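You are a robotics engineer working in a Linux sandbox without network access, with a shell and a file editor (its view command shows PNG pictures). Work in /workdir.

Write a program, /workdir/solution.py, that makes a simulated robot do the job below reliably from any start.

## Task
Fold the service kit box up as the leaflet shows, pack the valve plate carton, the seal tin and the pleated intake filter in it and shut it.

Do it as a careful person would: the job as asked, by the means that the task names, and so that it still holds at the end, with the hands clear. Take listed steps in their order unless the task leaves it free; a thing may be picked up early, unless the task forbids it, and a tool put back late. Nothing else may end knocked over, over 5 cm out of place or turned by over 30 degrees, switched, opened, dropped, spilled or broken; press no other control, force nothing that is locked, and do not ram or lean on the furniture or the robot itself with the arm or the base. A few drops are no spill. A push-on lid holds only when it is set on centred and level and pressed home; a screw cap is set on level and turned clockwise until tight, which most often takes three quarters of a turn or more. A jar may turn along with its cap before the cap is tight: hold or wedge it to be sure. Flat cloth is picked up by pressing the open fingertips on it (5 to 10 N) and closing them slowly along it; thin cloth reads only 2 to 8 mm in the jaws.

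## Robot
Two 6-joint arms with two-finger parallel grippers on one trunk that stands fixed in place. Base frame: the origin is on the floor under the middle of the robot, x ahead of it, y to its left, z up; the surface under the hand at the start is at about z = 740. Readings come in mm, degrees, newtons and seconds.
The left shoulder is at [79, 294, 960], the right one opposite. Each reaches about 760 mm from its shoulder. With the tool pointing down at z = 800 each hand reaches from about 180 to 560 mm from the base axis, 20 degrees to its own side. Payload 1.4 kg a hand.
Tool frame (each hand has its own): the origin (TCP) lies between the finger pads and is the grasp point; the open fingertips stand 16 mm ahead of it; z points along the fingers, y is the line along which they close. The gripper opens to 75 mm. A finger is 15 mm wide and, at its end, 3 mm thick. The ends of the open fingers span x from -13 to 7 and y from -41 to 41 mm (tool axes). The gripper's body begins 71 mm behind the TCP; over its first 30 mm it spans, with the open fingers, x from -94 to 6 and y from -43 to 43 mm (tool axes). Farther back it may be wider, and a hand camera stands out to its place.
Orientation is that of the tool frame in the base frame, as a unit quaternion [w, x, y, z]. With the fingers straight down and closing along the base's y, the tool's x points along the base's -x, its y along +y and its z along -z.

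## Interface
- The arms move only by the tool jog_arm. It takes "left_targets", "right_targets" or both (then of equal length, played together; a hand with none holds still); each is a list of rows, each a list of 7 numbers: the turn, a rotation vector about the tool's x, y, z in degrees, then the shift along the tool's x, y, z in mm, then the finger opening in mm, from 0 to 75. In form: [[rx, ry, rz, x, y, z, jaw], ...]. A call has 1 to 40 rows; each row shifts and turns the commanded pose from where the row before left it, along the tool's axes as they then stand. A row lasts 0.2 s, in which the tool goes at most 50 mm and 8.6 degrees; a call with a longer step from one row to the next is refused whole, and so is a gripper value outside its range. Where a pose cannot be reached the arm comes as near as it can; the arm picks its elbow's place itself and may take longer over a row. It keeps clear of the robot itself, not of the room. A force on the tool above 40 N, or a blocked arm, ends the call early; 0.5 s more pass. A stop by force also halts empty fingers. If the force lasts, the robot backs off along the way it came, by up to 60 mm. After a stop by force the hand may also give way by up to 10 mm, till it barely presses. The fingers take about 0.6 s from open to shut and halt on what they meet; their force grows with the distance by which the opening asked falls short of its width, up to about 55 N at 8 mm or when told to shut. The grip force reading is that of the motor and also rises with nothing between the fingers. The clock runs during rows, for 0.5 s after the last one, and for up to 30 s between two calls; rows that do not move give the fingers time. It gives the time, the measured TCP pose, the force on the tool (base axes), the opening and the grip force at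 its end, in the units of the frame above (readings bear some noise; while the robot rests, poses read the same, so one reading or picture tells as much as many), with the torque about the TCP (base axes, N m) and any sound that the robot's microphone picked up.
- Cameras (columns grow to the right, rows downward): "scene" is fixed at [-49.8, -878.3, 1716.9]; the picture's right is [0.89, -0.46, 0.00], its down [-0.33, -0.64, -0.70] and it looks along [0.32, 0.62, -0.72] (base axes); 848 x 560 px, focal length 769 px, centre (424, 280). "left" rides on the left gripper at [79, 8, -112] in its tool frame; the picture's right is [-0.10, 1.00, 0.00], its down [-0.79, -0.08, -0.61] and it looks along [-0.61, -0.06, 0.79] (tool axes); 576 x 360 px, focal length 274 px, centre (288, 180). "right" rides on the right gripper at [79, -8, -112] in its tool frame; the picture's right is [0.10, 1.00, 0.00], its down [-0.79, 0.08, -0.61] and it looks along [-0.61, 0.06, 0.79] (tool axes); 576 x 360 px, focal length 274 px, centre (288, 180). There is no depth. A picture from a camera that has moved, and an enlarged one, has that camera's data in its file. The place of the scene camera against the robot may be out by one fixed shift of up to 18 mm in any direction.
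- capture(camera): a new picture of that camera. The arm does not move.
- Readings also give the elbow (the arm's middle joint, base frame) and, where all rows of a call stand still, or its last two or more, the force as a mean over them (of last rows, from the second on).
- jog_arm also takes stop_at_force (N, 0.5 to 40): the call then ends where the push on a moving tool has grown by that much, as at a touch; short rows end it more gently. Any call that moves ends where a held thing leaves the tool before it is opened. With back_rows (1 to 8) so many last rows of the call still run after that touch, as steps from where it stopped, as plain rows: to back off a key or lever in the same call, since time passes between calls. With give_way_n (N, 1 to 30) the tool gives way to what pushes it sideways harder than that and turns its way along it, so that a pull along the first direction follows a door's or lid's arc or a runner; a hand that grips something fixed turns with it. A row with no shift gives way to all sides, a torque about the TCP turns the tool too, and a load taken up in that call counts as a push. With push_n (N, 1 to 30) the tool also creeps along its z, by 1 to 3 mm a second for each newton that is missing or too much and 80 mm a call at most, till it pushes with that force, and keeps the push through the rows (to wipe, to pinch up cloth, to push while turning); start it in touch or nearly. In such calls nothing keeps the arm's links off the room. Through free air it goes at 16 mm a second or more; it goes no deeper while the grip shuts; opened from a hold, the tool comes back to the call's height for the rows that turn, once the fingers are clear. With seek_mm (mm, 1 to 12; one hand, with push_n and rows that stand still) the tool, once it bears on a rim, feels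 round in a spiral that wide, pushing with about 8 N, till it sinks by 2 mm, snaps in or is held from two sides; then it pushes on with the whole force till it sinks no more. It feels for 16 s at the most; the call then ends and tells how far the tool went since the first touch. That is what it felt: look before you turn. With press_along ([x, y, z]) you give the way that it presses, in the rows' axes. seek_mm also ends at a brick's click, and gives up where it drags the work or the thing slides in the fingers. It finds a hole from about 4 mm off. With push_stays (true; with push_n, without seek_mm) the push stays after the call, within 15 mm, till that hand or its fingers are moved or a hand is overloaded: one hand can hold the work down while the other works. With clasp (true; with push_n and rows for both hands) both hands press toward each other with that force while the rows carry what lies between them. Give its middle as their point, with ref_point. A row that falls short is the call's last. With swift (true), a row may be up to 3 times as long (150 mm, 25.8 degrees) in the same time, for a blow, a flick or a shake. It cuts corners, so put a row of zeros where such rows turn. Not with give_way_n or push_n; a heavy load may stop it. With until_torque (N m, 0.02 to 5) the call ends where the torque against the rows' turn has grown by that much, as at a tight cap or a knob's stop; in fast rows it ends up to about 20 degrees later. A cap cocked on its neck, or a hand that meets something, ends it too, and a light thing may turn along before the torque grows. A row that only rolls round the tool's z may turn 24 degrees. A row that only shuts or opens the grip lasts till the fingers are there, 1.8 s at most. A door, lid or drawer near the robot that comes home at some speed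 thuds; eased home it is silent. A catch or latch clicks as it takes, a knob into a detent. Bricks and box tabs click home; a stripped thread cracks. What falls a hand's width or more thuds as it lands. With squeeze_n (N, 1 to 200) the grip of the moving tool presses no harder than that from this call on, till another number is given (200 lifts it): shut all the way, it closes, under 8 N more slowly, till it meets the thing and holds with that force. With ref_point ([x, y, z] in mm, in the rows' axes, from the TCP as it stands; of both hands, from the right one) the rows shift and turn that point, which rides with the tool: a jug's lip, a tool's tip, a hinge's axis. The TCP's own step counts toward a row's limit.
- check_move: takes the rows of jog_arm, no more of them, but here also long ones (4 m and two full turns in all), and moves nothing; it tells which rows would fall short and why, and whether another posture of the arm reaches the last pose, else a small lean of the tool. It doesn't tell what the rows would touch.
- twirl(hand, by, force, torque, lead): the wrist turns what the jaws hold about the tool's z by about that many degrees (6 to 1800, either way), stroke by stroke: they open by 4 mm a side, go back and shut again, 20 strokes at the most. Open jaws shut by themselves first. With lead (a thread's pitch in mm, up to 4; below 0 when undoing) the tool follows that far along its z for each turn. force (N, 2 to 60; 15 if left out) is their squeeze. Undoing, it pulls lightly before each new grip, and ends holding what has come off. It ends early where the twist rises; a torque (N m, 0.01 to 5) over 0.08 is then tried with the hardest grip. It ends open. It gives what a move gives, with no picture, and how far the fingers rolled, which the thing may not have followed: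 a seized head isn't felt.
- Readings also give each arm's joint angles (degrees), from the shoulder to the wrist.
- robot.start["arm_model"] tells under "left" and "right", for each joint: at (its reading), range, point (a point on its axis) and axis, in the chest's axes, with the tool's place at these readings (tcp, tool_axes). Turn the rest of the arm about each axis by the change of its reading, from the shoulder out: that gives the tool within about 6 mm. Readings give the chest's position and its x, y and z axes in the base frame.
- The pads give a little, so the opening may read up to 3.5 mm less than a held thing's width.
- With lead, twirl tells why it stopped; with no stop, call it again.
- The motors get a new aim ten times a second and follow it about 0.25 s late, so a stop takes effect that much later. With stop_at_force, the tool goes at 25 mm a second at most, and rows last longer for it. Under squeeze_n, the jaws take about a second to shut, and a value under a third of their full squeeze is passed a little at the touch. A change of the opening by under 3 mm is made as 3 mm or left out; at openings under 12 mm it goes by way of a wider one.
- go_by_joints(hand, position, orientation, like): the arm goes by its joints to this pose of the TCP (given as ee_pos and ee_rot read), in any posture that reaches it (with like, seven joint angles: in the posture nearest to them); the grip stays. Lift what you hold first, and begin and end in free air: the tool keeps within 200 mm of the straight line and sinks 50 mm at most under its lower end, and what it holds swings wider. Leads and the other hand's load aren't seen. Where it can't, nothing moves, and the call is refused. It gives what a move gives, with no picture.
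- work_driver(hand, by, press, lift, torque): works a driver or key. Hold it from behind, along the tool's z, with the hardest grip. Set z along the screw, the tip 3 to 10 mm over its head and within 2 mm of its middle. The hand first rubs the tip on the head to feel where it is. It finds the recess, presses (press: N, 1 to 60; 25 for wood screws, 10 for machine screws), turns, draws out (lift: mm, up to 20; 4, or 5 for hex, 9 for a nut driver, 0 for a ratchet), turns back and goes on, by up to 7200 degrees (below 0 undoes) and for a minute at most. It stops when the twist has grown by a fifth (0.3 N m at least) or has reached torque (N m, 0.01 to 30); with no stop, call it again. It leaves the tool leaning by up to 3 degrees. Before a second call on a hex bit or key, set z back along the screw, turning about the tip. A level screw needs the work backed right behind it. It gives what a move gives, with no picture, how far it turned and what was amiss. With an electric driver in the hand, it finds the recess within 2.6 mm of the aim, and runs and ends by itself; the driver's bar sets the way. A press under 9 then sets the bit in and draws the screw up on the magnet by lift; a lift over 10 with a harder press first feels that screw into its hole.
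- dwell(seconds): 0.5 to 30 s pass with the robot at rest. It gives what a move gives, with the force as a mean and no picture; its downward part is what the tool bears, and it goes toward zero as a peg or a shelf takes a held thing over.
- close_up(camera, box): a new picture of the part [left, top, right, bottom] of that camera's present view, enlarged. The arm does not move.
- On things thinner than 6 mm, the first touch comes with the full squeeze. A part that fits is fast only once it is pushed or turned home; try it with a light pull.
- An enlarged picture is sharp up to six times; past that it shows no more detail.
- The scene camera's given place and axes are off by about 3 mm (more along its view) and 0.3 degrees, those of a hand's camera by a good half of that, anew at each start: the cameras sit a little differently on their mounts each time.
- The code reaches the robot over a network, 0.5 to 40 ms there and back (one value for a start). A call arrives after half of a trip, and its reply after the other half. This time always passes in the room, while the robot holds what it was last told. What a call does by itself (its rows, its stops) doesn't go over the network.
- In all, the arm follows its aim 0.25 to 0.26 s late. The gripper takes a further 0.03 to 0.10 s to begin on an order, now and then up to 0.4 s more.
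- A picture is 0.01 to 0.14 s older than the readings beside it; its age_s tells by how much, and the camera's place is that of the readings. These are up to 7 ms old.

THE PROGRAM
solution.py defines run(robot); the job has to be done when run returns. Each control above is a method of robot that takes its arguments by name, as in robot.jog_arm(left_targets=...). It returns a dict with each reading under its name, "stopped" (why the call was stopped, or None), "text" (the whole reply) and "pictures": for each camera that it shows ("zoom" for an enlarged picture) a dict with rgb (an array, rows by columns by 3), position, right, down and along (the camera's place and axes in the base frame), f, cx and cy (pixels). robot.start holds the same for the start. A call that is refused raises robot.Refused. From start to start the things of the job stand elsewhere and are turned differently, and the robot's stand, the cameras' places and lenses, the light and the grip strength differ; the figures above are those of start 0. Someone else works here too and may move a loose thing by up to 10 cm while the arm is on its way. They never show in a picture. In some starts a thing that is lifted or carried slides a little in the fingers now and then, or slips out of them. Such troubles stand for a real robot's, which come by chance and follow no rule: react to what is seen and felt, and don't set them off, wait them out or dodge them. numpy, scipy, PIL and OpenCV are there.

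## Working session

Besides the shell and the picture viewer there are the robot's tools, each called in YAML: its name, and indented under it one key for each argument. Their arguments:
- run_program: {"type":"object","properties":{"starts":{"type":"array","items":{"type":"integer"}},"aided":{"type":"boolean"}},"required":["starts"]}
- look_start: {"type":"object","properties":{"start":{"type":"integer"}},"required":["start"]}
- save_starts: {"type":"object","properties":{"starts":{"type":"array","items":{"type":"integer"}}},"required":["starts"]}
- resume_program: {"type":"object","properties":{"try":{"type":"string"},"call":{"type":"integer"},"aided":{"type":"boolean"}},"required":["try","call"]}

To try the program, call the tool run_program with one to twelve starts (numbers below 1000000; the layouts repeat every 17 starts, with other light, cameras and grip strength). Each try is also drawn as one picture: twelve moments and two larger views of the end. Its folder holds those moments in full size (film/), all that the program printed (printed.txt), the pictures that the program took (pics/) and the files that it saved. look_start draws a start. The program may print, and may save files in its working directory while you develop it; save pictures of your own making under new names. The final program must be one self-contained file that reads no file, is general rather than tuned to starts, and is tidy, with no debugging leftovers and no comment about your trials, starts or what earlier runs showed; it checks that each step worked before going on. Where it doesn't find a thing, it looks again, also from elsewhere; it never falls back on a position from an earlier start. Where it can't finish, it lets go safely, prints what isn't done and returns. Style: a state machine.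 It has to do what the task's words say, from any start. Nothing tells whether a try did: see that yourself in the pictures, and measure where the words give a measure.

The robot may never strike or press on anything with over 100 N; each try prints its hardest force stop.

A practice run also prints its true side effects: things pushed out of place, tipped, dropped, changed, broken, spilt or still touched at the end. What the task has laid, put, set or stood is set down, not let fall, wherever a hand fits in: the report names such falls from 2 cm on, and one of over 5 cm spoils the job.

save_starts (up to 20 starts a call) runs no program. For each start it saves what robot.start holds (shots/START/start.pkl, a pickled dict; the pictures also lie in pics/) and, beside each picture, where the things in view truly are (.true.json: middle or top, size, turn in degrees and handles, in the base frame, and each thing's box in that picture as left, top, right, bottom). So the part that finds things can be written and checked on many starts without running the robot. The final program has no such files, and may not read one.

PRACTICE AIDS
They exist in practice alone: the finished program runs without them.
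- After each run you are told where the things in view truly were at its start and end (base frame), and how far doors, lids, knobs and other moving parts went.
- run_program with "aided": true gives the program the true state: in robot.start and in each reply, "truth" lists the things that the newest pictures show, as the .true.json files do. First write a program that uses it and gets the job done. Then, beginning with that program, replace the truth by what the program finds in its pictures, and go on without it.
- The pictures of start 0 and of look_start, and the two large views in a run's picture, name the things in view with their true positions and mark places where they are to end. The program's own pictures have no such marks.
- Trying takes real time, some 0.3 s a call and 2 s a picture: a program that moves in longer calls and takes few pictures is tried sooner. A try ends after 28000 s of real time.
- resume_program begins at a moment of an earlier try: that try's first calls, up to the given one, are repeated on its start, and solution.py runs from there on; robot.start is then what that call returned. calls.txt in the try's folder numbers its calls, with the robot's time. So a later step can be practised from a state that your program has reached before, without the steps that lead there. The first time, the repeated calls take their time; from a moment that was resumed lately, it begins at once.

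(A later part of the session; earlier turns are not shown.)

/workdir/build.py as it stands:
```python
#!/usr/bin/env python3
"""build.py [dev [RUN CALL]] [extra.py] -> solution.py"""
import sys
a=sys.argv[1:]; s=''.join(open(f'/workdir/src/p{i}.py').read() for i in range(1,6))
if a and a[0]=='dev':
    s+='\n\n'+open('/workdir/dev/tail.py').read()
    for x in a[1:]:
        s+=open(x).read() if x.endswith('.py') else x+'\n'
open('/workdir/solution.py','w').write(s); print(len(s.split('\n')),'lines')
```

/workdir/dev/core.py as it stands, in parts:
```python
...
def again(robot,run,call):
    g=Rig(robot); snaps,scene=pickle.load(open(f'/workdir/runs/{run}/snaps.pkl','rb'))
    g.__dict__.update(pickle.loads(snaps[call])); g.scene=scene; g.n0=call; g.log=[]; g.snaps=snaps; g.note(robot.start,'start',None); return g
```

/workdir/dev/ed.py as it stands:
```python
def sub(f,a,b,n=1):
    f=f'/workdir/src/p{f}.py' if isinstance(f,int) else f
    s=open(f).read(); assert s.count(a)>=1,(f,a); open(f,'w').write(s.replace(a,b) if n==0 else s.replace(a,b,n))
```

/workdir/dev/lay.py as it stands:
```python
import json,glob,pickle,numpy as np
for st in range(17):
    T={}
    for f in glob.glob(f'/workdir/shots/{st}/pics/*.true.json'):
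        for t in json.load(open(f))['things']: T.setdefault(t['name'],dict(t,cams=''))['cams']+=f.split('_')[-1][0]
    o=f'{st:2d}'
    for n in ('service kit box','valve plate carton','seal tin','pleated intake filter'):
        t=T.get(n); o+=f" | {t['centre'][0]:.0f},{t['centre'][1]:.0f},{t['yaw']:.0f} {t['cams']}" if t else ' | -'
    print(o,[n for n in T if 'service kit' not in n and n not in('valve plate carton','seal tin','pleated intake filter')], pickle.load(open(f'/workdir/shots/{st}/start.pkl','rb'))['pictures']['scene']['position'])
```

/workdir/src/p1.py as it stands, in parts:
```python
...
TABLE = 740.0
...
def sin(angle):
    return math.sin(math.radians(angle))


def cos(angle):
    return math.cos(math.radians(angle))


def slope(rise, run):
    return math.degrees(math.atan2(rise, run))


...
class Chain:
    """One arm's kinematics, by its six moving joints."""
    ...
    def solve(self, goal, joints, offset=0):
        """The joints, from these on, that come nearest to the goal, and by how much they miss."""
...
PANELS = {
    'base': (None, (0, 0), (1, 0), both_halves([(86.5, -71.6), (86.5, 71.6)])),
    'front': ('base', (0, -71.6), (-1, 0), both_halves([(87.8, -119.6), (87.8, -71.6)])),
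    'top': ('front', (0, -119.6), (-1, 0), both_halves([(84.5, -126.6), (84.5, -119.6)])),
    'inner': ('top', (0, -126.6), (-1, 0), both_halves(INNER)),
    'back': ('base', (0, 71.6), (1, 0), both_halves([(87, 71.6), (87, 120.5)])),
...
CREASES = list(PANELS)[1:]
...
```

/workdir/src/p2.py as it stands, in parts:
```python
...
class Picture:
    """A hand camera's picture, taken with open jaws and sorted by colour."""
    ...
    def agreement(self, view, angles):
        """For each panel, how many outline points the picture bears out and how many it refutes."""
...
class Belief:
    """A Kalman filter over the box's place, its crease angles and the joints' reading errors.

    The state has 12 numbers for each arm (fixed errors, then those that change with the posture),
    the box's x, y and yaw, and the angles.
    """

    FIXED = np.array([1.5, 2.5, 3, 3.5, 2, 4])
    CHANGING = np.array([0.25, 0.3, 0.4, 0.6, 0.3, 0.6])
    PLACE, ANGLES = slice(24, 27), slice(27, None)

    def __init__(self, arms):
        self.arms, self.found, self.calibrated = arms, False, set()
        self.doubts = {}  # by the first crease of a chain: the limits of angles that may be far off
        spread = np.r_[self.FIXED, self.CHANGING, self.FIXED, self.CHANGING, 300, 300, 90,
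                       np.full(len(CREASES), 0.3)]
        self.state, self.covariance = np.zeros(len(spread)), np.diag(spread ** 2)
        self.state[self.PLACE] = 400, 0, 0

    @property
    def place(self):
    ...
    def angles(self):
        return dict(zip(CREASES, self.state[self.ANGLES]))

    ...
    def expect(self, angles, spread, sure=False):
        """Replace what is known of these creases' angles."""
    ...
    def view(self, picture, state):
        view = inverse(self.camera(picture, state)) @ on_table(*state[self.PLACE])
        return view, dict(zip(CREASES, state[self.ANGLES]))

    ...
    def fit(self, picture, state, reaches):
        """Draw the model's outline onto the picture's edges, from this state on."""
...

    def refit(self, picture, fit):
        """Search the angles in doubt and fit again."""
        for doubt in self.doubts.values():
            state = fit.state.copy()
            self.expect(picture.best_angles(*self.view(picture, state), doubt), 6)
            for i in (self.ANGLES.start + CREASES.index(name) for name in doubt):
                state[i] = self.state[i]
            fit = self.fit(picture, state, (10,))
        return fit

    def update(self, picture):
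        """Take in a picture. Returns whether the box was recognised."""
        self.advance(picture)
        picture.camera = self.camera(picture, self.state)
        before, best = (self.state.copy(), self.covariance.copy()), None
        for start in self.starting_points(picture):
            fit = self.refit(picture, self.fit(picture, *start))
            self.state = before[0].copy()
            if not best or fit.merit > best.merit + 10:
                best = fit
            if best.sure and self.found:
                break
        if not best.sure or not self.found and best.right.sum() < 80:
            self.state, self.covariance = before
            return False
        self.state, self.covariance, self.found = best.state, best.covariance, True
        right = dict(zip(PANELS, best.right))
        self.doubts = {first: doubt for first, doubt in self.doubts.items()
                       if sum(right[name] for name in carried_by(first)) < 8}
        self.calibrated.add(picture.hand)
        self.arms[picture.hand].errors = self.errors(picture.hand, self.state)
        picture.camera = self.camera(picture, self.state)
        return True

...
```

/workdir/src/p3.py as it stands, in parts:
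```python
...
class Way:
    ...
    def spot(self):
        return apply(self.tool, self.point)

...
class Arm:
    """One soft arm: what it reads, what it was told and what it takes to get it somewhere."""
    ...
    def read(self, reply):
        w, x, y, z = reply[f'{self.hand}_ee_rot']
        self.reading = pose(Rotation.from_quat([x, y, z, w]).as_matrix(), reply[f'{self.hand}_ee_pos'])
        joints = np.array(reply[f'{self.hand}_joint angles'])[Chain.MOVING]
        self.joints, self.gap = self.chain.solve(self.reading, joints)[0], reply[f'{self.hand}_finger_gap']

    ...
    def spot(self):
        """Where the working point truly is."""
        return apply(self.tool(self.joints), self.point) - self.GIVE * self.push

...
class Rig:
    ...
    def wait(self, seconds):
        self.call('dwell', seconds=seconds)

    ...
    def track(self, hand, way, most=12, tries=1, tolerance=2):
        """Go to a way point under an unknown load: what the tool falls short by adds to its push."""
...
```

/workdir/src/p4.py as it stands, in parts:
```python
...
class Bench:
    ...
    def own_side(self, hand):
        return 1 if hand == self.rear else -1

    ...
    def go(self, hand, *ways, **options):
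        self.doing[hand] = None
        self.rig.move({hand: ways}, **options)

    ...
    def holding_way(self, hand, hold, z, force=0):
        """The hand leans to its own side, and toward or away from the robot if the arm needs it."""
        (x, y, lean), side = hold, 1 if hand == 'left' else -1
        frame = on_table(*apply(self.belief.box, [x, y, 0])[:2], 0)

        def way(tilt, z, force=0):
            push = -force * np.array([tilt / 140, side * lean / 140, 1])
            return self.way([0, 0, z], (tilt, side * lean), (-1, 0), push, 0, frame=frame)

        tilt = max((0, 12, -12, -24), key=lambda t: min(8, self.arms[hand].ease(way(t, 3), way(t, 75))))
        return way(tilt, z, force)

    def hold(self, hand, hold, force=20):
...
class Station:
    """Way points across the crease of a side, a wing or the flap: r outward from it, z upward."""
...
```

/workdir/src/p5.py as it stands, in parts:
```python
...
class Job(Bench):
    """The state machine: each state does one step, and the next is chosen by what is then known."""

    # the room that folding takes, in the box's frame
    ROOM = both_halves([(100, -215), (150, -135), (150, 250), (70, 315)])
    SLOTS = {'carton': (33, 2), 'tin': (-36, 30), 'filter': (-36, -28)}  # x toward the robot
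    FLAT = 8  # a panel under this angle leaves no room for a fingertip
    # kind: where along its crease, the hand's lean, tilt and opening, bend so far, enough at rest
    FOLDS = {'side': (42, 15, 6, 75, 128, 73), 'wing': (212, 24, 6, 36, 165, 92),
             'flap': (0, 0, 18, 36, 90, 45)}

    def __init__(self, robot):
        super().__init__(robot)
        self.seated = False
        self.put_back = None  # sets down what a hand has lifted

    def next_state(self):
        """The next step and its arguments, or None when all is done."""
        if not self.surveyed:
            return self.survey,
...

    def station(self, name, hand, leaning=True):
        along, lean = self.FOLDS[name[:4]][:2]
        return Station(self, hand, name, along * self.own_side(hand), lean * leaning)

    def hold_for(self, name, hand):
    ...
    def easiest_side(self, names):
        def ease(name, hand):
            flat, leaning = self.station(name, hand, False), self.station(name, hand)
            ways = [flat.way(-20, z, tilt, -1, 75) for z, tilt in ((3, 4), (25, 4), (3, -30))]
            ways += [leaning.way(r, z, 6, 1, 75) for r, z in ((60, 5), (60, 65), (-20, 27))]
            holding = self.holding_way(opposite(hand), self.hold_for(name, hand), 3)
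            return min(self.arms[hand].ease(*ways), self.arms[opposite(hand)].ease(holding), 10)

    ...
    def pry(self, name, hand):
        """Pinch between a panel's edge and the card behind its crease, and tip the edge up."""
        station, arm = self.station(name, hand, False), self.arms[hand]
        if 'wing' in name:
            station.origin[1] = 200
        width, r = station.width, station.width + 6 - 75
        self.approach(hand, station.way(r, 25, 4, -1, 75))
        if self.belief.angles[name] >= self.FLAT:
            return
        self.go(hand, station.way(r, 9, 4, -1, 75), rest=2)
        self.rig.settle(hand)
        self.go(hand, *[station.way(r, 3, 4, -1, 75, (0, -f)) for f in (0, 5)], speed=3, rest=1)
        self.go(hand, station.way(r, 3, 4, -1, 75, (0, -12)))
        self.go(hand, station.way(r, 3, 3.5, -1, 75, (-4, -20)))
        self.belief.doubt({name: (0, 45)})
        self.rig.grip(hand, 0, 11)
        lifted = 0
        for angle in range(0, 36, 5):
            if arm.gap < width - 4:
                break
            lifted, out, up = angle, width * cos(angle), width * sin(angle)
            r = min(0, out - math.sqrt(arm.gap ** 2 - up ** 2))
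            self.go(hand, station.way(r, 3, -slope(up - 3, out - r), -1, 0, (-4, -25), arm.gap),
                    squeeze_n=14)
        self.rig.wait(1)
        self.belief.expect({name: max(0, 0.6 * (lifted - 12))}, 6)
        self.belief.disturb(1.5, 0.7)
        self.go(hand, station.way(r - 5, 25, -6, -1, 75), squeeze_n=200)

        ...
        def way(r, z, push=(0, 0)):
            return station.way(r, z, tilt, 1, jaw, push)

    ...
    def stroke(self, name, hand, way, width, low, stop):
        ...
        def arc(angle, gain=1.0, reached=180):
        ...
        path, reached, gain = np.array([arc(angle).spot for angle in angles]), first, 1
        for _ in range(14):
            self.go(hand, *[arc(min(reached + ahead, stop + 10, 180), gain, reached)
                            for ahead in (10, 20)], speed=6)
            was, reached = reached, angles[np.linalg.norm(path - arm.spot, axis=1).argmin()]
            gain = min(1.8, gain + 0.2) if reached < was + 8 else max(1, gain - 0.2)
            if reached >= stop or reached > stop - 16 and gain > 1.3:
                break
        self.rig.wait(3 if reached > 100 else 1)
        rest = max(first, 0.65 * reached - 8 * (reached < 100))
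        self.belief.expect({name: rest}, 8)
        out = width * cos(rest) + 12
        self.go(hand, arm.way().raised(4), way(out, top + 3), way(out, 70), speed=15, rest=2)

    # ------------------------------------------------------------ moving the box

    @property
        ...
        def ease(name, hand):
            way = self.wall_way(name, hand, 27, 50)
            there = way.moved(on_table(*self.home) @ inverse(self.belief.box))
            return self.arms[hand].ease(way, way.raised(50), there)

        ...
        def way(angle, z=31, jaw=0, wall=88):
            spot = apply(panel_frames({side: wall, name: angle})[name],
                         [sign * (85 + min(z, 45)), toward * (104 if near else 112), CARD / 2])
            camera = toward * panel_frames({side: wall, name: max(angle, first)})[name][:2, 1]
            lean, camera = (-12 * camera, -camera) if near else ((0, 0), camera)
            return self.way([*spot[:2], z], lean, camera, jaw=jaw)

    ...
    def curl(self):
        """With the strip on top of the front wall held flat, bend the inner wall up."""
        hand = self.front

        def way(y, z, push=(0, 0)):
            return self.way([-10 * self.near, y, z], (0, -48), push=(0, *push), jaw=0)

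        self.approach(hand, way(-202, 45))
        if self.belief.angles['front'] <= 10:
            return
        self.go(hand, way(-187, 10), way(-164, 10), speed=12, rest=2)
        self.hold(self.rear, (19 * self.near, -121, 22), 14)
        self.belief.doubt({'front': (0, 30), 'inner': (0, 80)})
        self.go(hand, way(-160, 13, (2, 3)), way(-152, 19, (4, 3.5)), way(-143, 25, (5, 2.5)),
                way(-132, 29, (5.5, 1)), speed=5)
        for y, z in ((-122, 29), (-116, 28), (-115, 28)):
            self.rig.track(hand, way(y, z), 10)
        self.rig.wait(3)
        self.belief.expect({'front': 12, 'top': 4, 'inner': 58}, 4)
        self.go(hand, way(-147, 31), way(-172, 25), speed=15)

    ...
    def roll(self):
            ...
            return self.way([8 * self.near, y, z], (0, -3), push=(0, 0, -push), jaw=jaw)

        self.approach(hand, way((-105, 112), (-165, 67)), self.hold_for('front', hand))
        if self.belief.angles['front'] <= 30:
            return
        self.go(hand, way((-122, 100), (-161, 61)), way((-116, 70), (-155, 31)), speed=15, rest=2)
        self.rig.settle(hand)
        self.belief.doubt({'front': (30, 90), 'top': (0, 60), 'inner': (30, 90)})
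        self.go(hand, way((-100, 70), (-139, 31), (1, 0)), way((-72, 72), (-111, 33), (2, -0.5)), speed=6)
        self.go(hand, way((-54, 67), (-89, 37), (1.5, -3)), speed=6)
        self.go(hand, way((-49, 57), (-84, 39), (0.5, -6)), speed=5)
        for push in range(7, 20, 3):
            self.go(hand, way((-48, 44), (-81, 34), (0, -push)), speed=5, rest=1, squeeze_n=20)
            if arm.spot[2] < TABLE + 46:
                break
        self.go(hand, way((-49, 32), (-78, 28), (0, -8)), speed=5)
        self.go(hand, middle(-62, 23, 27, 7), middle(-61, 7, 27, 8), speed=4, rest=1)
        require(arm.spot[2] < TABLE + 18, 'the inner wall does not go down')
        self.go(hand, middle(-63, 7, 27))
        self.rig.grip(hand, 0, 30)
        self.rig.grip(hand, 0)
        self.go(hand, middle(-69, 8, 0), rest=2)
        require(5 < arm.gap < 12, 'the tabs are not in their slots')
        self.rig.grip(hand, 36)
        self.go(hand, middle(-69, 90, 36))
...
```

```bash
cd /workdir && cat dev/ed.py && cat > /tmp/e1.py <<'EOF'
exec(open('dev/ed.py').read())
# 1. sides: firm press, long hold
sub(5,"""        self.rig.wait(3 if reached > 100 else 1)
        rest = max(first, 0.65 * reached - 8 * (reached < 100))
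""","""        rest = max(first, 0.65 * reached - 8 * (reached < 100))
        if 'side' in name and reached > 100:  # the longer a crease is held, the less it springs back
            self.go(hand, arc(136, 2), speed=6)
            self.rig.wait(12)
            rest = 81
        self.rig.wait(3 if reached > 100 else 1)
""")
sub(5,"'side': (42, 15, 6, 75, 128, 73)","'side': (42, 15, 6, 75, 124, 76)")
# 2. roll
sub(5,"""        self.go(hand, way((-100, 70), (-139, 31), (1, 0)), way((-72, 72), (-111, 33), (2, -0.5)), speed=6)
        self.go(hand, way((-54, 67), (-89, 37), (1.5, -3)), speed=6)
        self.go(hand, way((-49, 57), (-84, 39), (0.5, -6)), speed=5)
        for push in range(7, 20, 3):
            self.go(hand, way((-48, 44), (-81, 34), (0, -push)), speed=5, rest=1, squeeze_n=20)
            if arm.spot[2] < TABLE + 46:
                break
        self.go(hand, way((-49, 32), (-78, 28), (0, -8)), speed=5)
""","""        self.go(hand, way((-100, 70), (-139, 31), (1, 0)), way((-72, 73), (-111, 34), (2, -0.5)), speed=6)
        self.go(hand, way((-44, 78), (-83, 39), (1.5, -1.5)), speed=6)
        self.go(hand, way((-37, 67), (-78, 38), (1, -4)), speed=5)
        self.go(hand, way((-36, 57), (-77, 38), (0, -5)), speed=5)
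        for push in range(6, 20, 3):
            self.go(hand, way((-38, 43), (-77, 35), (-1, -push)), speed=5, rest=1, squeeze_n=20)
            if arm.spot[2] < TABLE + 46:
                break
        self.go(hand, way((-45, 32), (-77, 29), (-1, -7)), speed=5)
""")
sub(5,"""        for y, z in ((-122, 29), (-116, 28), (-115, 28)):
            self.rig.track(hand, way(y, z), 10)
        self.rig.wait(3)
        self.belief.expect({'front': 12, 'top': 4, 'inner': 58}, 4)
""","""        for y, z in ((-122, 29), (-116, 28)):
            self.rig.track(hand, way(y, z), 8)
        self.rig.wait(3)
        self.belief.expect({'front': 11, 'top': 3, 'inner': 49}, 4)
""")
# 3. holder
sub(4,'''        """The hand leans to its own side, and toward or away from the robot if the arm needs it."""''','''        """The hand leans to its own side; if the arm needs it, also toward the robot, or it rolls."""''')
sub(4,"""        def way(tilt, z, force=0):
            push = -force * np.array([tilt / 140, side * lean / 140, 1])
            return self.way([0, 0, z], (tilt, side * lean), (-1, 0), push, 0, frame=frame)

        tilt = max((0, 12, -12, -24), key=lambda t: min(8, self.arms[hand].ease(way(t, 3), way(t, 75))))
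        return way(tilt, z, force)
""","""        def way(leans, camera, z, force=0):
            push = -force * np.r_[np.divide(leans, 140), 1]
            return self.way([0, 0, z], leans, camera, push, 0, frame=frame)

        stances = [((tilt, side * lean), (-1, 0)) for tilt in (0, -12, -24)]
        stances.insert(1, ((0, side * max(lean, 36)), (0, side)))
        stance = max(stances, key=lambda s: min(8, self.arms[hand].ease(way(*s, 3), way(*s, 75))))
        return way(*stance, z, force)
""")
# 4. pry position
sub(5,"""    def station(self, name, hand, leaning=True):
        along, lean = self.FOLDS[name[:4]][:2]
        return Station(self, hand, name, along * self.own_side(hand), lean * leaning)
""","""    def station(self, name, hand, prying=False):
        along, lean = (self.PRY_AT[name[:4]], 0) if prying else self.FOLDS[name[:4]][:2]
        return Station(self, hand, name, along * self.own_side(hand), lean)
""")
sub(5,"""             'flap': (0, 0, 18, 36, 90, 45)}
""","""             'flap': (0, 0, 18, 36, 90, 45)}
    PRY_AT = {'side': 52, 'wing': 200, 'flap': 0}
""")
sub(5,"flat, leaning = self.station(name, hand, False), self.station(name, hand)","flat, leaning = self.station(name, hand, True), self.station(name, hand)")
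sub(5,"((3, 4), (25, 4), (3, -30))","((3, 4), (25, 4), (3, -22))")
sub(5,"""        station, arm = self.station(name, hand, False), self.arms[hand]
        if 'wing' in name:
            station.origin[1] = 200
""","""        station, arm = self.station(name, hand, True), self.arms[hand]
""")
EOF
python /tmp/e1.py && python build.py dev && cat dev/dry.py && time python dev/dry.py 0,1,2,3,4,5,6,7,8,9,10,11,12,13,14,15,16 2>&1 | tail -60
```

```text
def sub(f,a,b,n=1):
    f=f'/workdir/src/p{f}.py' if isinstance(f,int) else f
    s=open(f).read(); assert s.count(a)>=1,(f,a); open(f,'w').write(s.replace(a,b) if n==0 else s.replace(a,b,n))
1761 lines
# dry run of solution.py (dev build) on ideal kinematics: dry.py START [dx dy]
import sys,os,json,pickle
os.makedirs('/tmp/dry',exist_ok=True); os.chdir('/tmp/dry')
exec(open('/workdir/solution.py').read())
class Fake:
    Refused=KeyError
    def __init__(s,st):
        s.start=pickle.load(open(f'/workdir/shots/{st}/start.pkl','rb')); s.t=0; s.warn={}
        s.start['truth']=[t for f in glob.glob(f'/workdir/shots/{st}/pics/*.true.json') for t in json.load(open(f))['things']]
    def bind(s,job): s.g=job; s.T={h:a.command.copy() for h,a in job.arms.items()}; s.q={h:a.joints.copy() for h,a in job.arms.items()}; s.jaw={h:a.jaw for h,a in job.arms.items()}
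    def reply(s):
        r={'text':'','stopped':None,'clock':s.t,'pictures':{}}
        for h in HANDS:
            a=s.g.arms[h]; w=a.wanted; T=a.chain.forward(w); x,y,z,k=Rotation.from_matrix(T[:3,:3]).as_quat(); q=np.zeros(7); q[Chain.MOVING]=w
            r.update({h+'_ee_pos':T[:3,3],h+'_ee_rot':[k,x,y,z],h+'_joint angles':q,h+'_finger_gap':s.jaw[h] or 55})
        return r
    def jog_arm(s,left_targets=None,right_targets=None,**kw):
        R={h:r for h,r in zip(HANDS,(left_targets,right_targets)) if r}; worst={}
        for i in range(len(next(iter(R.values())))):
            for h,rows in R.items():
                r=rows[i]; assert norm(r[:3])<8.6 and norm(r[3:6])<50; s.T[h]=s.T[h]@pose(turn(r[:3]),r[3:6]); s.jaw[h]=r[6]; k=s.g.arms[h].chain; s.q[h],e=k.solve(s.T[h],s.q[h])
                m=np.minimum(s.q[h]-k.low,k.high-s.q[h])
                if m.min()<3: worst[h[0]+f' J{m.argmin()+1}']=1
                if s.q[h][2]<30: worst[h[0]+' J3']=min(round(s.q[h][2]),worst.get(h[0]+' J3',99))
                x,y,z=apply(s.T[h],Arm.BULK[:,:3]).T; c=np.linalg.norm(np.maximum([x-158,abs(y)-436,abs(z-848)-23],0),axis=0)-Arm.BULK[:,3]
                if c.min()<10: worst[h[0]+' plate']=min(round(c.min()),worst.get(h[0]+' plate',99))
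            d=min(norm(apply(s.T['left'],[-43.6,0,-a])-apply(s.T['right'],[-43.6,0,-b])) for a in (170,240) for b in (170,240))
            if d<165: worst['guard']=min(round(d),worst.get('guard',999))
            s.t+=.2
        s.t+=.5
        if worst:
            out('   !!',worst)
            for k,v in worst.items(): key=(LAST[0],k); s.warn[key]=min(v,s.warn.get(key,999))
        return s.reply()
    def dwell(s,seconds): s.t+=seconds; return s.reply()
    def capture(s,camera): r=s.reply(); r['pictures'][camera]=s.start['pictures'][camera]; return r
    def close_up(s,**k): return s.reply()
LAST=['']
def require(ok,why):
    if not ok and ('reach' in why or 'get to' in why): raise Trouble(why)
def upd(s,p):
    p.joints=s.arms[p.hand].joints
    if not s.found: t=Dev.truth['service kit box']; s.state[s.PLACE]=*np.add(t['centre'][:2],OFF),t['yaw']; s.found=True
    return True
def sight(s,name):
    t=Dev.truth.get(LONG[name],dict(centre=[350,300],yaw=0)); return [(Dev.job.items.get(name,np.array([*t['centre'][:2],t['yaw']])),100)]
def nx(s,real=Job.next_state):
    st=real(s); LAST[0]=st and ' '.join(map(str,[st[0].__name__,*st[1:]])); s.bare[8:55,:]=s.bare[55:115,:]=True; SEQ.append(LAST[0]); return st
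Belief.update=upd; Picture.sightings=sight; true_mount=lambda m,p:m; Job.next_state=nx; Arm.GIVE=0; Arm.learn_friction=lambda s,b:None
OFF=[float(x) for x in sys.argv[2:4]] or [0,0]
for st in sys.argv[1].split(','):
    Dev.n=0; Dev.truth={}; Dev.shown={}; Dev.states=0; SEQ=[]; f=Fake(st); print('==',st,end=' '); run(f)
    print('  ',[x for x in SEQ if x and re.match('move|drag|pry side',x)]); print('  ',' ; '.join(f'{a}: {b} {v}' for (a,b),v in f.warn.items()))
== 0 end: calls 441 clock 678.7000000000135 states 28
   ['move_aside filter', 'pry side- right', 'drag side- right', 'pry side+ right']
   fold wing+ right: r plate 8 ; shut: r J4 1
== 1 end: calls 454 clock 695.4000000000158 states 29
   ['move_aside tin', 'move_aside filter', 'pry side- right', 'drag side- right', 'pry side+ right']
   fold wing+ right: r plate 8 ; shut: r J4 1
== 2 end: calls 454 clock 707.0000000000177 states 29
   ['move_aside carton', 'pry side- right', 'move_aside filter', 'drag side- left', 'pry side+ right']
   fold side- right: guard 161 ; fold wing+ right: r plate 8 ; pack tin: l plate -13 ; shut: r J4 1
== 3 end: calls 449 clock 691.500000000015 states 29
   ['move_aside carton', 'pry side+ right', 'drag side+ left', 'pry side- right', 'drag side- right']
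   turn_ear front 1: l J6 1 ; fold wing+ right: r plate 8 ; shut: r J4 1
== 4 pry side+ left failed: the left hand cannot reach [423.  70. 770.]
pry side+ left failed: the left hand cannot reach [423.  70. 770.]
pry side+ left failed: the left hand cannot reach [423.  70. 770.]
pry side+ left failed: the left hand cannot reach [423.  70. 770.]
pry side+ left failed: the left hand cannot reach [423.  70. 770.]
pry side+ left failed: the left hand cannot reach [423.  70. 770.]
pry side+ left failed: the left hand cannot reach [423.  70. 770.]
Not done: no success with pry side+ left - the box is not shut; not packed: carton, tin, filter
end: calls 171 clock 192.79999999999836 states 9
   ['pry side+ left', 'pry side+ left', 'pry side+ left', 'pry side+ left', 'pry side+ left', 'pry side+ left', 'pry side+ left', 'pry side+ left']
   pry side+ left: l J4 1 ; pry side+ left: l J3 27
== 5 end: calls 436 clock 677.6000000000134 states 28
   ['pry side+ right', 'drag side+ left', 'pry side- right', 'drag side- right']
   turn_ear front 1: l J6 1 ; fold wing+ right: r plate 8 ; shut: r J4 1
== 6 end: calls 449 clock 687.7000000000153 states 29
   ['move_aside filter', 'pry side+ left', 'drag side+ left', 'pry side- right', 'drag side- right']
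   turn_ear front 1: l J6 1 ; fold wing+ right: r plate 8 ; shut: r J4 1
== 7 end: calls 440 clock 677.6000000000136 states 28
   ['move_aside carton', 'pry side- right', 'drag side- right', 'pry side+ right']
   move_aside carton: r plate -3 ; fold wing+ right: r plate 8 ; shut: r J4 1
== 8 end: calls 450 clock 696.6000000000156 states 29
   ['move_aside filter', 'pry side+ right', 'drag side+ left', 'pry side- right', 'drag side- right']
   turn_ear front 1: l J6 1 ; fold wing+ right: r plate 8 ; shut: r J4 1
== 9 end: calls 441 clock 684.5000000000147 states 28
   ['move_aside filter', 'pry side- right', 'drag side- right', 'pry side+ right']
   fold wing+ right: r plate 8 ; pack tin: l plate -15 ; shut: r J4 1
== 10 end: calls 455 clock 708.5000000000176 states 29
   ['move_aside tin', 'move_aside filter', 'pry side- right', 'drag side- right', 'pry side+ right']
   fold side- right: l plate 7 ; drag side- right: l plate 7 ; fold wing+ right: r plate 8 ; shut: r J4 1
== 11 end: calls 457 clock 716.9000000000194 states 29
   ['move_aside tin', 'move_aside filter', 'pry side+ right', 'drag side+ right', 'pry side- left']
   fold wing- left: l plate 8 ; shut: l J4 1
== 12 end: calls 450 clock 696.0000000000157 states 29
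   ['move_aside tin', 'pry side+ right', 'drag side+ left', 'pry side- right', 'drag side- right']
   turn_ear front 1: l J6 1 ; fold wing+ right: r plate 8 ; shut: r J4 1
== 13 end: calls 456 clock 707.8000000000178 states 29
   ['move_aside tin', 'move_aside filter', 'pry side+ right', 'drag side+ left', 'pry side- left']
   fold wing- left: l plate 8 ; shut: l J4 1
== 14 end: calls 436 clock 679.8000000000139 states 28
   ['pry side+ right', 'drag side+ left', 'pry side- right', 'drag side- right']
   turn_ear front 1: l J6 1 ; fold wing+ right: r plate 8 ; shut: r J4 1
== 15 end: calls 436 clock 681.2000000000141 states 28
   ['pry side+ right', 'drag side+ left', 'pry side- right', 'drag side- right']
   turn_ear front 1: l J6 1 ; fold wing+ right: r plate 8 ; shut: r J4 1
== 16 end: calls 436 clock 675.600000000013 states 28
   ['pry side+ right', 'drag side+ left', 'pry side- right', 'drag side- right']
   turn_ear front 1: l J6 1 ; fold wing+ right: r plate 8 ; pack carton: r J4 1 ; pack carton: r J3 21 ; shut: r J4 1
real	1m28.505s
user	1m26.155s
sys	0m2.438s
```

```bash
cd /workdir && python dev/dry.py 4 >/dev/null 2>&1; head -40 /tmp/dry/log.txt | cut -c1-160; python dev/lay.py | head -20; sed -n '/def pry/,/def fold/p' solution.py | head -5; grep -n "def pry" solution.py
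```

```text
== 0 t=0 survey
 1 survey:1017 l[-145,230,250] e[0,0,0] g75 r[-145,-230,250] e[0,0,0] g75 | box=529,46,741,196 carton=410,-447,749,0 tin=461,317,750,0 filter=580,330,751,0
 4 survey:1017 l[-40,230,250] e[0,0,0] g75 r[-40,-230,250] e[0,0,0] g75 |
== 6 t=4 pry side+ left
 7 park:951 r[347,344,170] e[0,0,0] g75 |
 8 pry:1286 l[66,-52,25] e[0,0,0] g75 |
 10 pry:1289 l[66,-52,9] e[0,0,0] g75 |
 11 pry:1291 l[66,-52,3] e[0,0,0] f[0,0,-5] g75 |
 12 pry:1292 l[66,-52,3] e[0,0,0] f[0,0,-12] g75 |
 13 pry:1293 l[66,-52,3] e[0,0,0] f[-4,0,-20] g75 |
 14 pry:1295 grip l[66,-52,3] e[0,0,0] f[-4,0,-20] g55 |
 15 pry:1302 l[80,-52,3] e[0,0,0] f[-4,0,-25] g55 |
 16 pry:1302 l[80,-52,3] e[0,0,0] f[-4,0,-25] g55 |
 17 pry:1302 l[80,-52,3] e[0,0,0] f[-4,0,-25] g55 |
 18 pry:1302 l[80,-52,3] e[0,0,0] f[-4,0,-25] g55 |
 19 pry:1302 l[80,-52,3] e[0,0,0] f[-4,0,-25] g55 |
 20 pry:1302 l[79,-52,3] e[0,0,0] f[-4,0,-25] g55 |
 21 pry:1302 l[79,-52,3] e[0,0,0] f[-4,0,-25] g55 |
 21 pry:1302 l[79,-52,3] e[0,0,0] f[-4,0,-25] g55 |
TROUBLE 21 the left hand cannot reach [423.  70. 770.]
   !! {'l J4': 1}
 22 withdraw:1151 l[79,-52,3] e[0,0,0] g67 |
   !! {'l J4': 1, 'l J3': 27}
 23 park:951 l[138,-387,170] e[0,0,0] g75 |
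 24 survey:1017 l[213,-252,250] e[0,0,0] g75 r[339,190,250] e[0,0,0] g75 |
 27 survey:1017 l[112,-223,250] e[0,0,0] g75 r[239,219,250] e[0,0,0] g75 |
== 29 t=30 pry side+ left
 30 park:951 r[347,344,170] e[0,0,0] g75 |
 31 pry:1286 l[66,-52,25] e[0,0,0] g75 |
 33 pry:1289 l[66,-52,9] e[0,0,0] g75 |
 34 pry:1291 l[66,-52,3] e[0,0,0] f[0,0,-5] g75 |
 35 pry:1292 l[66,-52,3] e[0,0,0] f[0,0,-12] g75 |
 36 pry:1293 l[66,-52,3] e[0,0,0] f[-4,0,-20] g75 |
 37 pry:1295 grip l[66,-52,3] e[0,0,0] f[-4,0,-20] g55 |
 38 pry:1302 l[80,-52,3] e[0,0,0] f[-4,0,-25] g55 |
 39 pry:1302 l[80,-52,3] e[0,0,0] f[-4,0,-25] g55 |
 40 pry:1302 l[80,-52,3] e[0,0,0] f[-4,0,-25] g55 |
 41 pry:1302 l[80,-52,3] e[0,0,0] f[-4,0,-25] g55 |
 42 pry:1302 l[80,-52,3] e[0,0,0] f[-4,0,-25] g55 |
 43 pry:1302 l[79,-52,3] e[0,0,0] f[-4,0,-25] g55 |
 0 | 354,42,173 srl | 424,-407,165 srl | - | 465,257,-92 srl [] [ -49.8 -878.3 1716.9]
 1 | 353,-59,165 srl | 449,-418,100 srl | 325,203,-12 srl | 482,158,-19 srl [] [ 139.8  660.  1125. ]
 2 | 328,17,-162 srl | 322,-381,70 srl | 227,267,28 srl | 412,248,58 srl [] [ 120.1  746.9 1091.5]
 3 | 418,14,-178 srl | 608,-255,-49 srl | 483,266,86 srl | 422,343,15 srl [] [ -20.6 1219.1 1914.6]
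 4 | 529,46,-164 srl | 410,-447,-93 srl | 461,317,-37 srl | 580,330,173 srl [] [ 178.4  157.9 1854.3]
 5 | 403,43,177 srl | 317,-491,-99 srl | 386,296,155 srl | 474,399,150 srl [] [  83.3 1087.2 1536. ]
 6 | 384,-87,168 srl | 414,-471,103 srl | 338,272,96 srl | 457,211,125 srl [] [ -41.3 -791.4 1230.3]
 7 | 354,-6,158 srl | 268,-383,-140 srl | 272,253,45 srl | 493,283,-54 srl [] [ -13.4 -622.5 1552.9]
 8 | 467,-16,166 srl | 529,-448,149 srl | 359,323,-147 srl | 512,214,-92 srl [] [ 239.8 -321.4 1757.7]
 9 | 318,-4,164 srl | 433,-431,-84 srl | 223,225,145 srl | 423,209,-81 srl [] [ 237.9 1159.7 1914.4]
10 | 280,-128,-179 srl | 223,-487,178 srl | 355,180,101 srl | 445,178,-106 srl [] [-181.3 -160.5 2097.4]
11 | 397,-147,-31 srl | 313,-492,-112 srl | 488,253,-161 srl | 261,148,-36 srl [] [  13.9  -43.3 1767.7]
12 | 389,83,180 srl | 466,-392,-173 srl | 345,322,12 srl | 435,335,116 srl [] [  77.3  -42.9 1748.5]
13 | 315,-67,-6 srl | 510,-363,-6 srl | 539,183,-40 srl | 357,286,142 srl [] [  82.    45.5 2074.6]
14 | 420,-27,-153 srl | 523,-523,-40 srl | 357,250,-17 srl | 434,339,108 srl [] [   6.7 -776.1 1412.5]
15 | 455,34,154 srl | 340,-411,-173 srl | 300,337,-147 srl | 535,376,-46 srl [] [ 129.3 -137.4 1811.6]
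16 | 459,-34,-178 srl | 540,-422,66 srl | 525,221,13 srl | 608,147,64 srl [] [ 220.5 -215.  1727.2]
    def pry(self, name, hand):
        """Pinch between a panel's edge and the card behind its crease, and tip the edge up."""
        station, arm = self.station(name, hand, True), self.arms[hand]
        width, r = station.width, station.width + 6 - 75
        self.approach(hand, station.way(r, 25, 4, -1, 75))
1282:    def pry(self, name, hand):
```

```bash
cd /workdir && cat > /tmp/e2.py <<'EOF'
exec(open('dev/ed.py').read())
sub(5,"'side': 52, 'wing': 200","'side': 55, 'wing': 200")
sub(5,"""            if arm.gap < width - 4:
                break
            lifted, out, up = angle, width * cos(angle), width * sin(angle)
            r = min(0, out - math.sqrt(arm.gap ** 2 - up ** 2))
            self.go(hand, station.way(r, 3, -slope(up - 3, out - r), -1, 0, (-4, -25), arm.gap),
                    squeeze_n=14)
""","""            if arm.gap < width - 4:
                break
            out, up = width * cos(angle), width * sin(angle)
            r = min(0, out - math.sqrt(arm.gap ** 2 - up ** 2))
            way = station.way(r, 3, -slope(up - 3, out - r), -1, 0, (-4, -25), arm.gap)
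            if arm.solve(way.tool, arm.wanted)[1] > 4:
                break
            self.go(hand, way, squeeze_n=14)
            lifted = angle
""")
EOF
python /tmp/e2.py && python build.py dev && python dev/dry.py 4,10,2 2>&1 | tail; grep -n "look.*FAILED" runs/077_start*/log.txt runs/081*/log.txt | cut -c1-170 | head -40
```

```text
1764 lines
== 4 end: calls 436 clock 676.6000000000133 states 28
   ['pry side+ left', 'drag side+ left', 'pry side- right', 'drag side- right']
   drag side+ left: guard 160 ; turn_ear front 1: l J6 1 ; fold wing+ right: r plate 8 ; shut: r J4 1
== 10 end: calls 455 clock 708.5000000000176 states 29
   ['move_aside tin', 'move_aside filter', 'pry side- right', 'drag side- right', 'pry side+ right']
   fold side- right: l plate 7 ; drag side- right: l plate 7 ; fold wing+ right: r plate 8 ; shut: r J4 1
== 2 end: calls 454 clock 707.0000000000177 states 29
   ['move_aside carton', 'pry side- right', 'move_aside filter', 'drag side- left', 'pry side+ right']
   fold side- right: guard 161 ; fold wing+ right: r plate 8 ; pack tin: l plate -13 ; shut: r J4 1
runs/077_start11/log.txt:317:  look 320 r FAILED 10/153 box6,0,-0 front=90(50) top=90(37) inner=90(65) side+=90(77) side-=90(77) fe+=90(79) fe-=90(79)
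runs/077_start11/log.txt:319:  look 322 r FAILED 41/172 box6,0,-0 front=90(50) top=90(37) inner=90(65) side+=90(77) side-=90(77) fe+=90(79) fe-=90(79)
runs/077_start11/log.txt:326:  look 330 r FAILED 11/219 box-7,7,-1 front=78(50) top=90(37) inner=90(65) side+=91(77) side-=90(77) fe+=90(79) fe-=90(79)
runs/077_start11/log.txt:328:  look 330 r FAILED 2/127 box-1,7,-0 front=73(50) top=90(37) inner=90(65) side+=86(77) side-=90(77) fe+=90(79) fe-=90(79)
runs/077_start11/log.txt:331:  look 333 r FAILED 0/79 box1,5,-0 front=72(50) top=90(37) inner=90(65) side+=83(77) side-=90(77) fe+=90(79) fe-=90(79)
runs/077_start11/log.txt:364:  look 367 r FAILED 5/159 box3,-12,-0 front=90(52) top=90(37) inner=90(66) side+=90(77) side-=90(77) fe+=90(79) fe-=90(79) be+=82(89)
runs/077_start11/log.txt:366:  look 369 r FAILED 20/190 box3,-12,-0 front=90(52) top=90(37) inner=90(66) side+=90(77) side-=90(77) fe+=90(79) fe-=90(79) be+=82(89)
runs/077_start11/log.txt:375:  look 377 r FAILED 2/95 box1,7,0 front=73(52) top=90(37) inner=90(66) side+=85(77) side-=90(77) fe+=90(79) fe-=90(79) be+=81(89)
runs/077_start11/log.txt:379:  look 380 l FAILED 1/148 box1,7,0 front=73(52) top=90(37) inner=90(66) side+=85(77) side-=90(77) fe+=90(79) fe-=90(79) be+=81(89)
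runs/077_start11/log.txt:381:  look 382 l FAILED 0/107 box1,7,0 front=73(52) top=90(37) inner=90(66) side+=85(77) side-=90(77) fe+=90(79) fe-=90(79) be+=81(89)
runs/077_start11/log.txt:394:  look 399 r FAILED 68/68 box1,7,0 front=73(52) top=90(37) inner=90(66) side+=85(77) side-=90(77) fe+=90(79) fe-=90(79) be+=81(89)
runs/077_start11/log.txt:403:  look 408 l FAILED 20/68 box5,-6,-0 front=59(80) top=86(35) inner=90(81) side+=82(92) fe+=90(115) fe-=90(113) be+=81(89)
runs/077_start11/log.txt:423:  look 427 r FAILED 1/87 box-4,1,0 top=87(37) inner=90(66) side+=92(77) fe+=90(79) fe-=90(79)
runs/077_start11/log.txt:425:  look 429 r FAILED 0/73 box-4,1,0 top=87(37) inner=90(66) side+=92(77) fe+=90(79) fe-=90(79)
runs/077_start11/log.txt:443:  look 447 l FAILED 0/0 box5,0,-0 top=84(37) inner=90(66) fe+=89(79) fe-=90(79)
runs/077_start11/log.txt:444:  look 447 r FAILED 0/0 box5,0,-0 top=84(37) inner=90(66) fe+=89(79) fe-=90(79)
runs/077_start11/log.txt:454:  look 456 r FAILED 62/24 box1,0,0 top=87(37) inner=89(66) fe+=89(79) fe-=90(79)
runs/077_start11/log.txt:456:  look 458 r FAILED 59/22 box1,0,0 top=87(37) inner=89(66) fe+=89(79) fe-=90(79)
runs/077_start11/log.txt:476:  look 476 r FAILED 37/44 box3,1,-0 top=88(37) inner=95(66) fe+=89(79) fe-=90(79)
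runs/077_start11/log.txt:478:  look 478 r FAILED 42/27 box3,1,-0 top=88(37) inner=95(66) fe+=89(79) fe-=90(79)
runs/077_start11/log.txt:488:  look 487 r FAILED 95/34 box5,2,-1 top=87(37) inner=103(66) fe+=88(79) fe-=89(79)
runs/077_start11/log.txt:491:  look 490 r FAILED 95/29 box4,1,-0 top=87(37) inner=103(66) fe+=88(79) fe-=89(79)
runs/077_start11/log.txt:496:  look 496 l FAILED 0/0 box5,1,-0 top=86(37) inner=105(66) fe+=88(79) fe-=89(79)
runs/077_start11/log.txt:497:  look 496 r FAILED 0/0 box5,1,-0 top=86(37) inner=105(66) fe+=88(79) fe-=89(79)
runs/077_start13/log.txt:17:  look 15 l FAILED 0/0 box-2,3,1
runs/077_start13/log.txt:18:  look 15 r FAILED 0/0 box-2,3,1
runs/077_start13/log.txt:40:  look 36 r FAILED 0/21 box1,1,1
runs/077_start13/log.txt:42:  look 38 r FAILED 73/24 box1,1,1
runs/077_start13/log.txt:59:  look 55 l FAILED 0/0 box-1,3,1
runs/077_start13/log.txt:60:  look 55 r FAILED 0/0 box-1,3,1
runs/077_start13/log.txt:291:  look 293 l FAILED 0/0 box1,8,1 top=52(28) inner=36(62)
runs/077_start13/log.txt:292:  look 293 r FAILED 0/0 box1,8,1 top=52(28) inner=36(62)
runs/077_start13/log.txt:339:  look 342 l FAILED 0/0 box0,9,1 top=51(41) inner=45(58)
runs/077_start13/log.txt:340:  look 342 r FAILED 0/0 box0,9,1 top=51(41) inner=45(58)
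runs/077_start13/log.txt:387:  look 391 l FAILED 0/0 box1,8,1
runs/077_start13/log.txt:388:  look 391 r FAILED 0/0 box1,8,1
runs/077_start13/log.txt:435:  look 440 l FAILED 0/0 box1,9,1
runs/077_start13/log.txt:436:  look 440 r FAILED 0/0 box1,9,1
runs/077_start13/log.txt:483:  look 489 l FAILED 0/0 box1,8,1
runs/077_start13/log.txt:484:  look 489 r FAILED 0/0 box1,8,1
```

```bash
cd /workdir && cat dev/vt.py; ls runs/077_start7/pics | head -8; ls runs/081_start5/pics; grep -h "look.*FAILED" runs/077_start7/log.txt runs/077_start5/log.txt runs/077_start6/log.txt runs/081*/log.txt | grep -v " 0/0" | cut -c1-140 | head -20
```

```text
# offline vision test on survey pickles / start pictures
import sys,pickle,glob,time,json
exec(''.join(open(f'/workdir/src/p{i}.py').read() for i in (1,2)))
np.set_printoptions(precision=1,suppress=True,linewidth=170)
class A:
    def __init__(s,start,h):
        s.chain=Chain(start,h); w,x,y,z=start[h+'_ee_rot']; T=pose(Rotation.from_quat([x,y,z,w]).as_matrix(),start[h+'_ee_pos'])
        s.joints=s.last_seen=s.chain.solve(T,s.chain.zero)[0]; s.mount=inverse(T)@Picture(h,start['pictures'][h]).read; s.errors=np.zeros(6); s.lens=s.mount
NAMES={'carton':'valve plate carton','tin':'seal tin','filter':'pleated intake filter'}
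def test(tag,start,pics,truth):
    arms={h:A(start,h) for h in HANDS}; b=Belief(arms); t=truth['service kit box']; print('==',tag)
    for h in HANDS: arms[h].lens=true_mount(arms[h].mount,[Picture(h,d) for g,d in pics if g==h])
    for h,d in pics:
        t0=time.time(); p=Picture(h,d); ok=b.update(p); r,w=p.agreement(*b.view(p,b.state)); t1=time.time()
        o=f'{h[0]} {int(ok)} {r.sum()}/{w.sum()} box err {np.r_[b.place[:2]-t["centre"][:2],wrap(b.place[2]-t["yaw"])]} {t1-t0:.1f}s'
        for n in ITEMS:
            F=p.sightings(n); f=F and F[0]; o+=' +%d'%(len(F)-1) if len(F)>1 else ''
            if f and NAMES[n] in truth: tt=truth[NAMES[n]]; o+=f' {n} {(f[0][:2]-tt["centre"][:2]).round()}'+(f'{(f[0][2]-tt["yaw"]+90)%180-90:.0f}' if n=='carton' else '')
        print(o,f'{time.time()-t1:.1f}s')
if __name__=='__main__':
  if sys.argv[1]=='s':
    for f in sorted(glob.glob('/workdir/runs/074*/survey.pkl')): test(f,*pickle.load(open(f,'rb')))
  else:
    for st in range(17):
        s=pickle.load(open(f'/workdir/shots/{st}/start.pkl','rb')); T={t['name']:t for t in json.load(open(f'/workdir/shots/{st}/pics/000_scene.true.json'))['things']}
        test(st,s,[(h,s['pictures'][h]) for h in HANDS[::-1]],T)
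000_left.json
000_left.png
000_right.json
000_right.png
000_scene.json
000_scene.png
002_left.json
002_left.png
209_left.json
209_left.png
211_left.json
211_left.png
214_right.json
214_right.png
229_right.json
229_right.png
234_left.json
234_left.png
248_left.json
248_left.png
250_left.json
250_left.png
  look 243 r FAILED 28/187 box10,-12,0 front=23(42) top=52(32) inner=4(63)
  look 243 l FAILED 175/60 box10,-12,0 front=23(42) top=52(32) inner=4(63)
  look 243 r FAILED 27/75 box10,-12,0 front=23(42) top=52(32) inner=4(63)
  look 246 l FAILED 5/104 box10,-12,0 front=23(42) top=52(32) inner=4(63)
  look 249 l FAILED 7/42 box7,-6,-1 front=26(42) top=50(32) inner=4(63)
  look 259 r FAILED 40/80 box9,-3,-1 front=33(42) top=48(32) inner=3(63)
  look 261 r FAILED 55/77 box9,-3,-1 front=33(42) top=48(32) inner=3(63)
  look 271 r FAILED 73/66 box10,-2,-0 inner=5(63)
  look 271 l FAILED 131/40 box10,-2,-0 inner=5(63)
  look 271 r FAILED 84/29 box10,-2,-0 inner=5(63)
  look 274 l FAILED 5/96 box10,-2,-0 inner=5(63)
  look 278 r FAILED 20/85 box8,-2,-1 inner=5(63)
  look 280 r FAILED 42/52 box8,-2,-1 inner=5(63)
  look 290 r FAILED 106/64 box10,0,-0 inner=6(63)
  look 290 l FAILED 148/41 box10,0,-0 inner=6(63)
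  look 290 r FAILED 70/70 box10,0,-0 inner=6(63)
  look 293 l FAILED 11/77 box10,0,-0 inner=6(63)
  look 296 l FAILED 82/18 box8,-1,-1 inner=6(63)
  look 300 l FAILED 97/18 box8,-1,-0 inner=7(63)
  look 304 l FAILED 82/15 box8,-1,-0 inner=7(63)
```

```bash
cd /workdir && cat > /tmp/e3.py <<'EOF'
exec(open('dev/ed.py').read())
sub(2,"""    PLACE, ANGLES = slice(24, 27), slice(27, None)
""","""    PLACE, ANGLES = slice(24, 27), slice(27, None)
    CHAINS = [{'front': (0, 90), 'top': (0, 90), 'inner': (0, 105)}, {'back': (0, 96), 'lid': (0, 96)},
              *({name: (0, 120)} for name in CREASES[5:])]
""")
sub(2,'''    def refit(self, picture, fit):
        """Search the angles in doubt and fit again."""
        for doubt in self.doubts.values():
''','''    def refit(self, picture, fit, doubts):
        """Search the angles in doubt and fit again."""
        for doubt in doubts:
''')
sub(2,"fit = self.refit(picture, self.fit(picture, *start))","fit = self.refit(picture, self.fit(picture, *start), self.doubts.values())")
sub(2,"""        if not best.sure or not self.found and best.right.sum() < 80:
""","""        if not best.sure and self.found and best.right.sum() > 40:
            wrong = dict(zip(PANELS, best.wrong))
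            best = self.refit(picture, best, [c for c in self.CHAINS if sum(map(wrong.get, c)) > 4])
        if not best.sure or not self.found and best.right.sum() < 80:
""")
EOF
python /tmp/e3.py; cat > dev/lt.py <<'EOF'
# offline test of failed looks: lt.py RUN_START [offset] [calls]
import sys,pickle,glob,time,json,os,re
exec(''.join(open(f'/workdir/src/p{i}.py').read() for i in (1,2,3)))
from PIL import Image
d='/workdir/runs/'+sys.argv[1]; off=int(sys.argv[2]) if len(sys.argv)>2 else 0
L=pickle.load(open(d+'/looks.pkl','rb')); S=pickle.loads(next(iter(pickle.load(open(d+'/snaps.pkl','rb')).values())))
fails={(int(m[1]),{'l':'left','r':'right'}[m[2]]) for m in re.finditer(r'look (\d+) (\w) FAILED (?!0/0)',open(d+'/log.txt').read())}
if len(sys.argv)>3: fails={k for k in L if str(k[0]) in sys.argv[3].split(',')}
def load(n,h):
    for k in (n,n-1):
        f=f'{d}/pics/{k+off:03d}_{h}'
        if os.path.exists(f+'.png'): j=json.load(open(f+'.json')); j=j.get('camera',j) if isinstance(j.get('camera'),dict) else j; j['rgb']=np.array(Image.open(f+'.png').convert('RGB')); return j
for n,h in sorted(fails)[:14]:
    data=load(n,h)
    if data is None: continue
    e=copy.deepcopy(L[n,h]); a=Arm.__new__(Arm); vars(a).update(e['arm']); a.chain=Chain.__new__(Chain); vars(a.chain).update(S['chains'][h])
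    b=Belief({h:a}); vars(b).update(e['belief']); p=Picture(h,data); t0=time.time(); ok=b.update(p); r,w=p.agreement(*b.view(p,b.state))
    print(n,h[0],ok,f'{r.sum()}/{w.sum()}',*[f'{k}={v:.0f}({e["true"][k]:.0f})' for k,v in b.angles.items() if abs(v-e['true'].get(k,v))>6],f'{time.time()-t0:.1f}s')
EOF
python dev/lt.py 077_start7; python dev/lt.py 077_start11; python dev/lt.py 077_start13
```

```text
280 r True 437/18 top=59(32) inner=33(63) 0.5s
290 r True 149/10 inner=6(63) 0.0s
320 r False 34/103 front=90(50) top=90(37) inner=90(65) side+=90(77) side-=90(77) front ear+=90(79) front ear-=90(79) 0.8s
322 r True 126/10 front=90(50) top=90(37) inner=90(65) side+=88(77) side-=90(77) front ear+=90(79) front ear-=90(79) 0.2s
330 r True 169/24 front=68(50) top=91(37) inner=90(65) side-=90(77) front ear+=90(79) front ear-=90(79) back ear+=49(89) wing+=67(0) 0.7s
377 r False 0/44 front=73(52) top=90(37) inner=90(66) side+=85(77) side-=90(77) front ear+=90(79) front ear-=90(79) back ear+=81(89) 0.6s
380 l True 139/12 front=72(52) top=90(37) inner=90(66) side+=83(77) side-=90(77) front ear+=90(79) front ear-=90(79) back ear+=81(89) 0.0s
```

```bash
cd /workdir && ls runs/077_start7/pics | grep png | tr '\n' ' ' | cut -c1-1500; echo; grep -n "look" runs/077_start7/log.txt | awk '{print $3$4}' | tr '\n' ' ' | cut -c1-900; head -5 runs/077_start7/calls.txt | cut -c1-150
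```

```text
000_left.png 000_right.png 000_scene.png 002_left.png 003_right.png 005_left.png 006_right.png 010_right.png 012_right.png 015_right.png 017_right.png 036_right.png 060_left.png 066_right.png 081_right.png 092_right.png 096_right.png 103_right.png 106_right.png 132_right.png 138_left.png 149_left.png 160_left.png 165_left.png 170_right.png 180_right.png 192_right.png 197_left.png 206_left.png 217_left.png 230_left.png 232_left.png 235_right.png 250_right.png 255_left.png 279_left.png 280_right.png 282_left.png 283_right.png 285_left.png 286_right.png 288_left.png 289_right.png 291_left.png 292_right.png 295_left.png 296_right.png 300_right.png 302_right.png 309_left.png 310_right.png 312_left.png 313_right.png 315_left.png 316_right.png 320_right.png 322_right.png 329_left.png 330_right.png 332_left.png 333_right.png 335_left.png 336_right.png 339_left.png 341_left.png 343_left.png 345_left.png 348_left.png 350_left.png 354_left.png 355_right.png 357_left.png 358_right.png 360_left.png 361_right.png 364_left.png 366_left.png 368_left.png 370_left.png 373_left.png 375_left.png 379_left.png 380_right.png 382_left.png 383_right.png 385_left.png 386_right.png 389_left.png 391_left.png 393_left.png 395_left.png 398_left.png 400_left.png 404_left.png 405_right.png 407_left.png 408_right.png 412_right.png 417_left.png 421_left.png 424_right.png 438_right.png 440_right.png 442_right.png 447_left.png 470_left.png 471_right.png 473_left.png 474_right.png 476_left.png 477_right.png 479_

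6l 6r 6l 6r 6l 6r 9r 11r 13r 15r 30r 50l 55r 67r 76r 79r 85r 87r 109r 114l 124l 133l 137l 142r 150r 160r 165l 173l 182l 194l 196l 199r 212r 217l 243l 243r 243l 243r 246l 246r 249l 249r 252l 252r 255l 255r 259r 261r 271l 271r 271l 271r 274l 274r 278r 280r 290l 290r 290l 290r 293l 293r 296l 298l 300l 302l 304l 306l 314l 314r 314l 314r 317l 317r 320l 322l 324l 326l 328l 330l 338l 338r 338l 338r 341l 341r 344l 346l 348l 350l 352l 354l 362l 362r 362l 362r 366r 371l 374l 377r 390r 392r 394r 399l 425l 425r 425l 425r 428l 428r 431l 431r 434l 434r 437l 437r 441r 446l 474l 474r 474l 474r 478r 483l 511l 511r 511l 511r 515r 520l 548l 548r 548l 548r 
1 1.8 s jog_arm
2 1.8 s capture
3 1.8 s capture
4 3.4 s jog_arm
5 3.4 s capture
```

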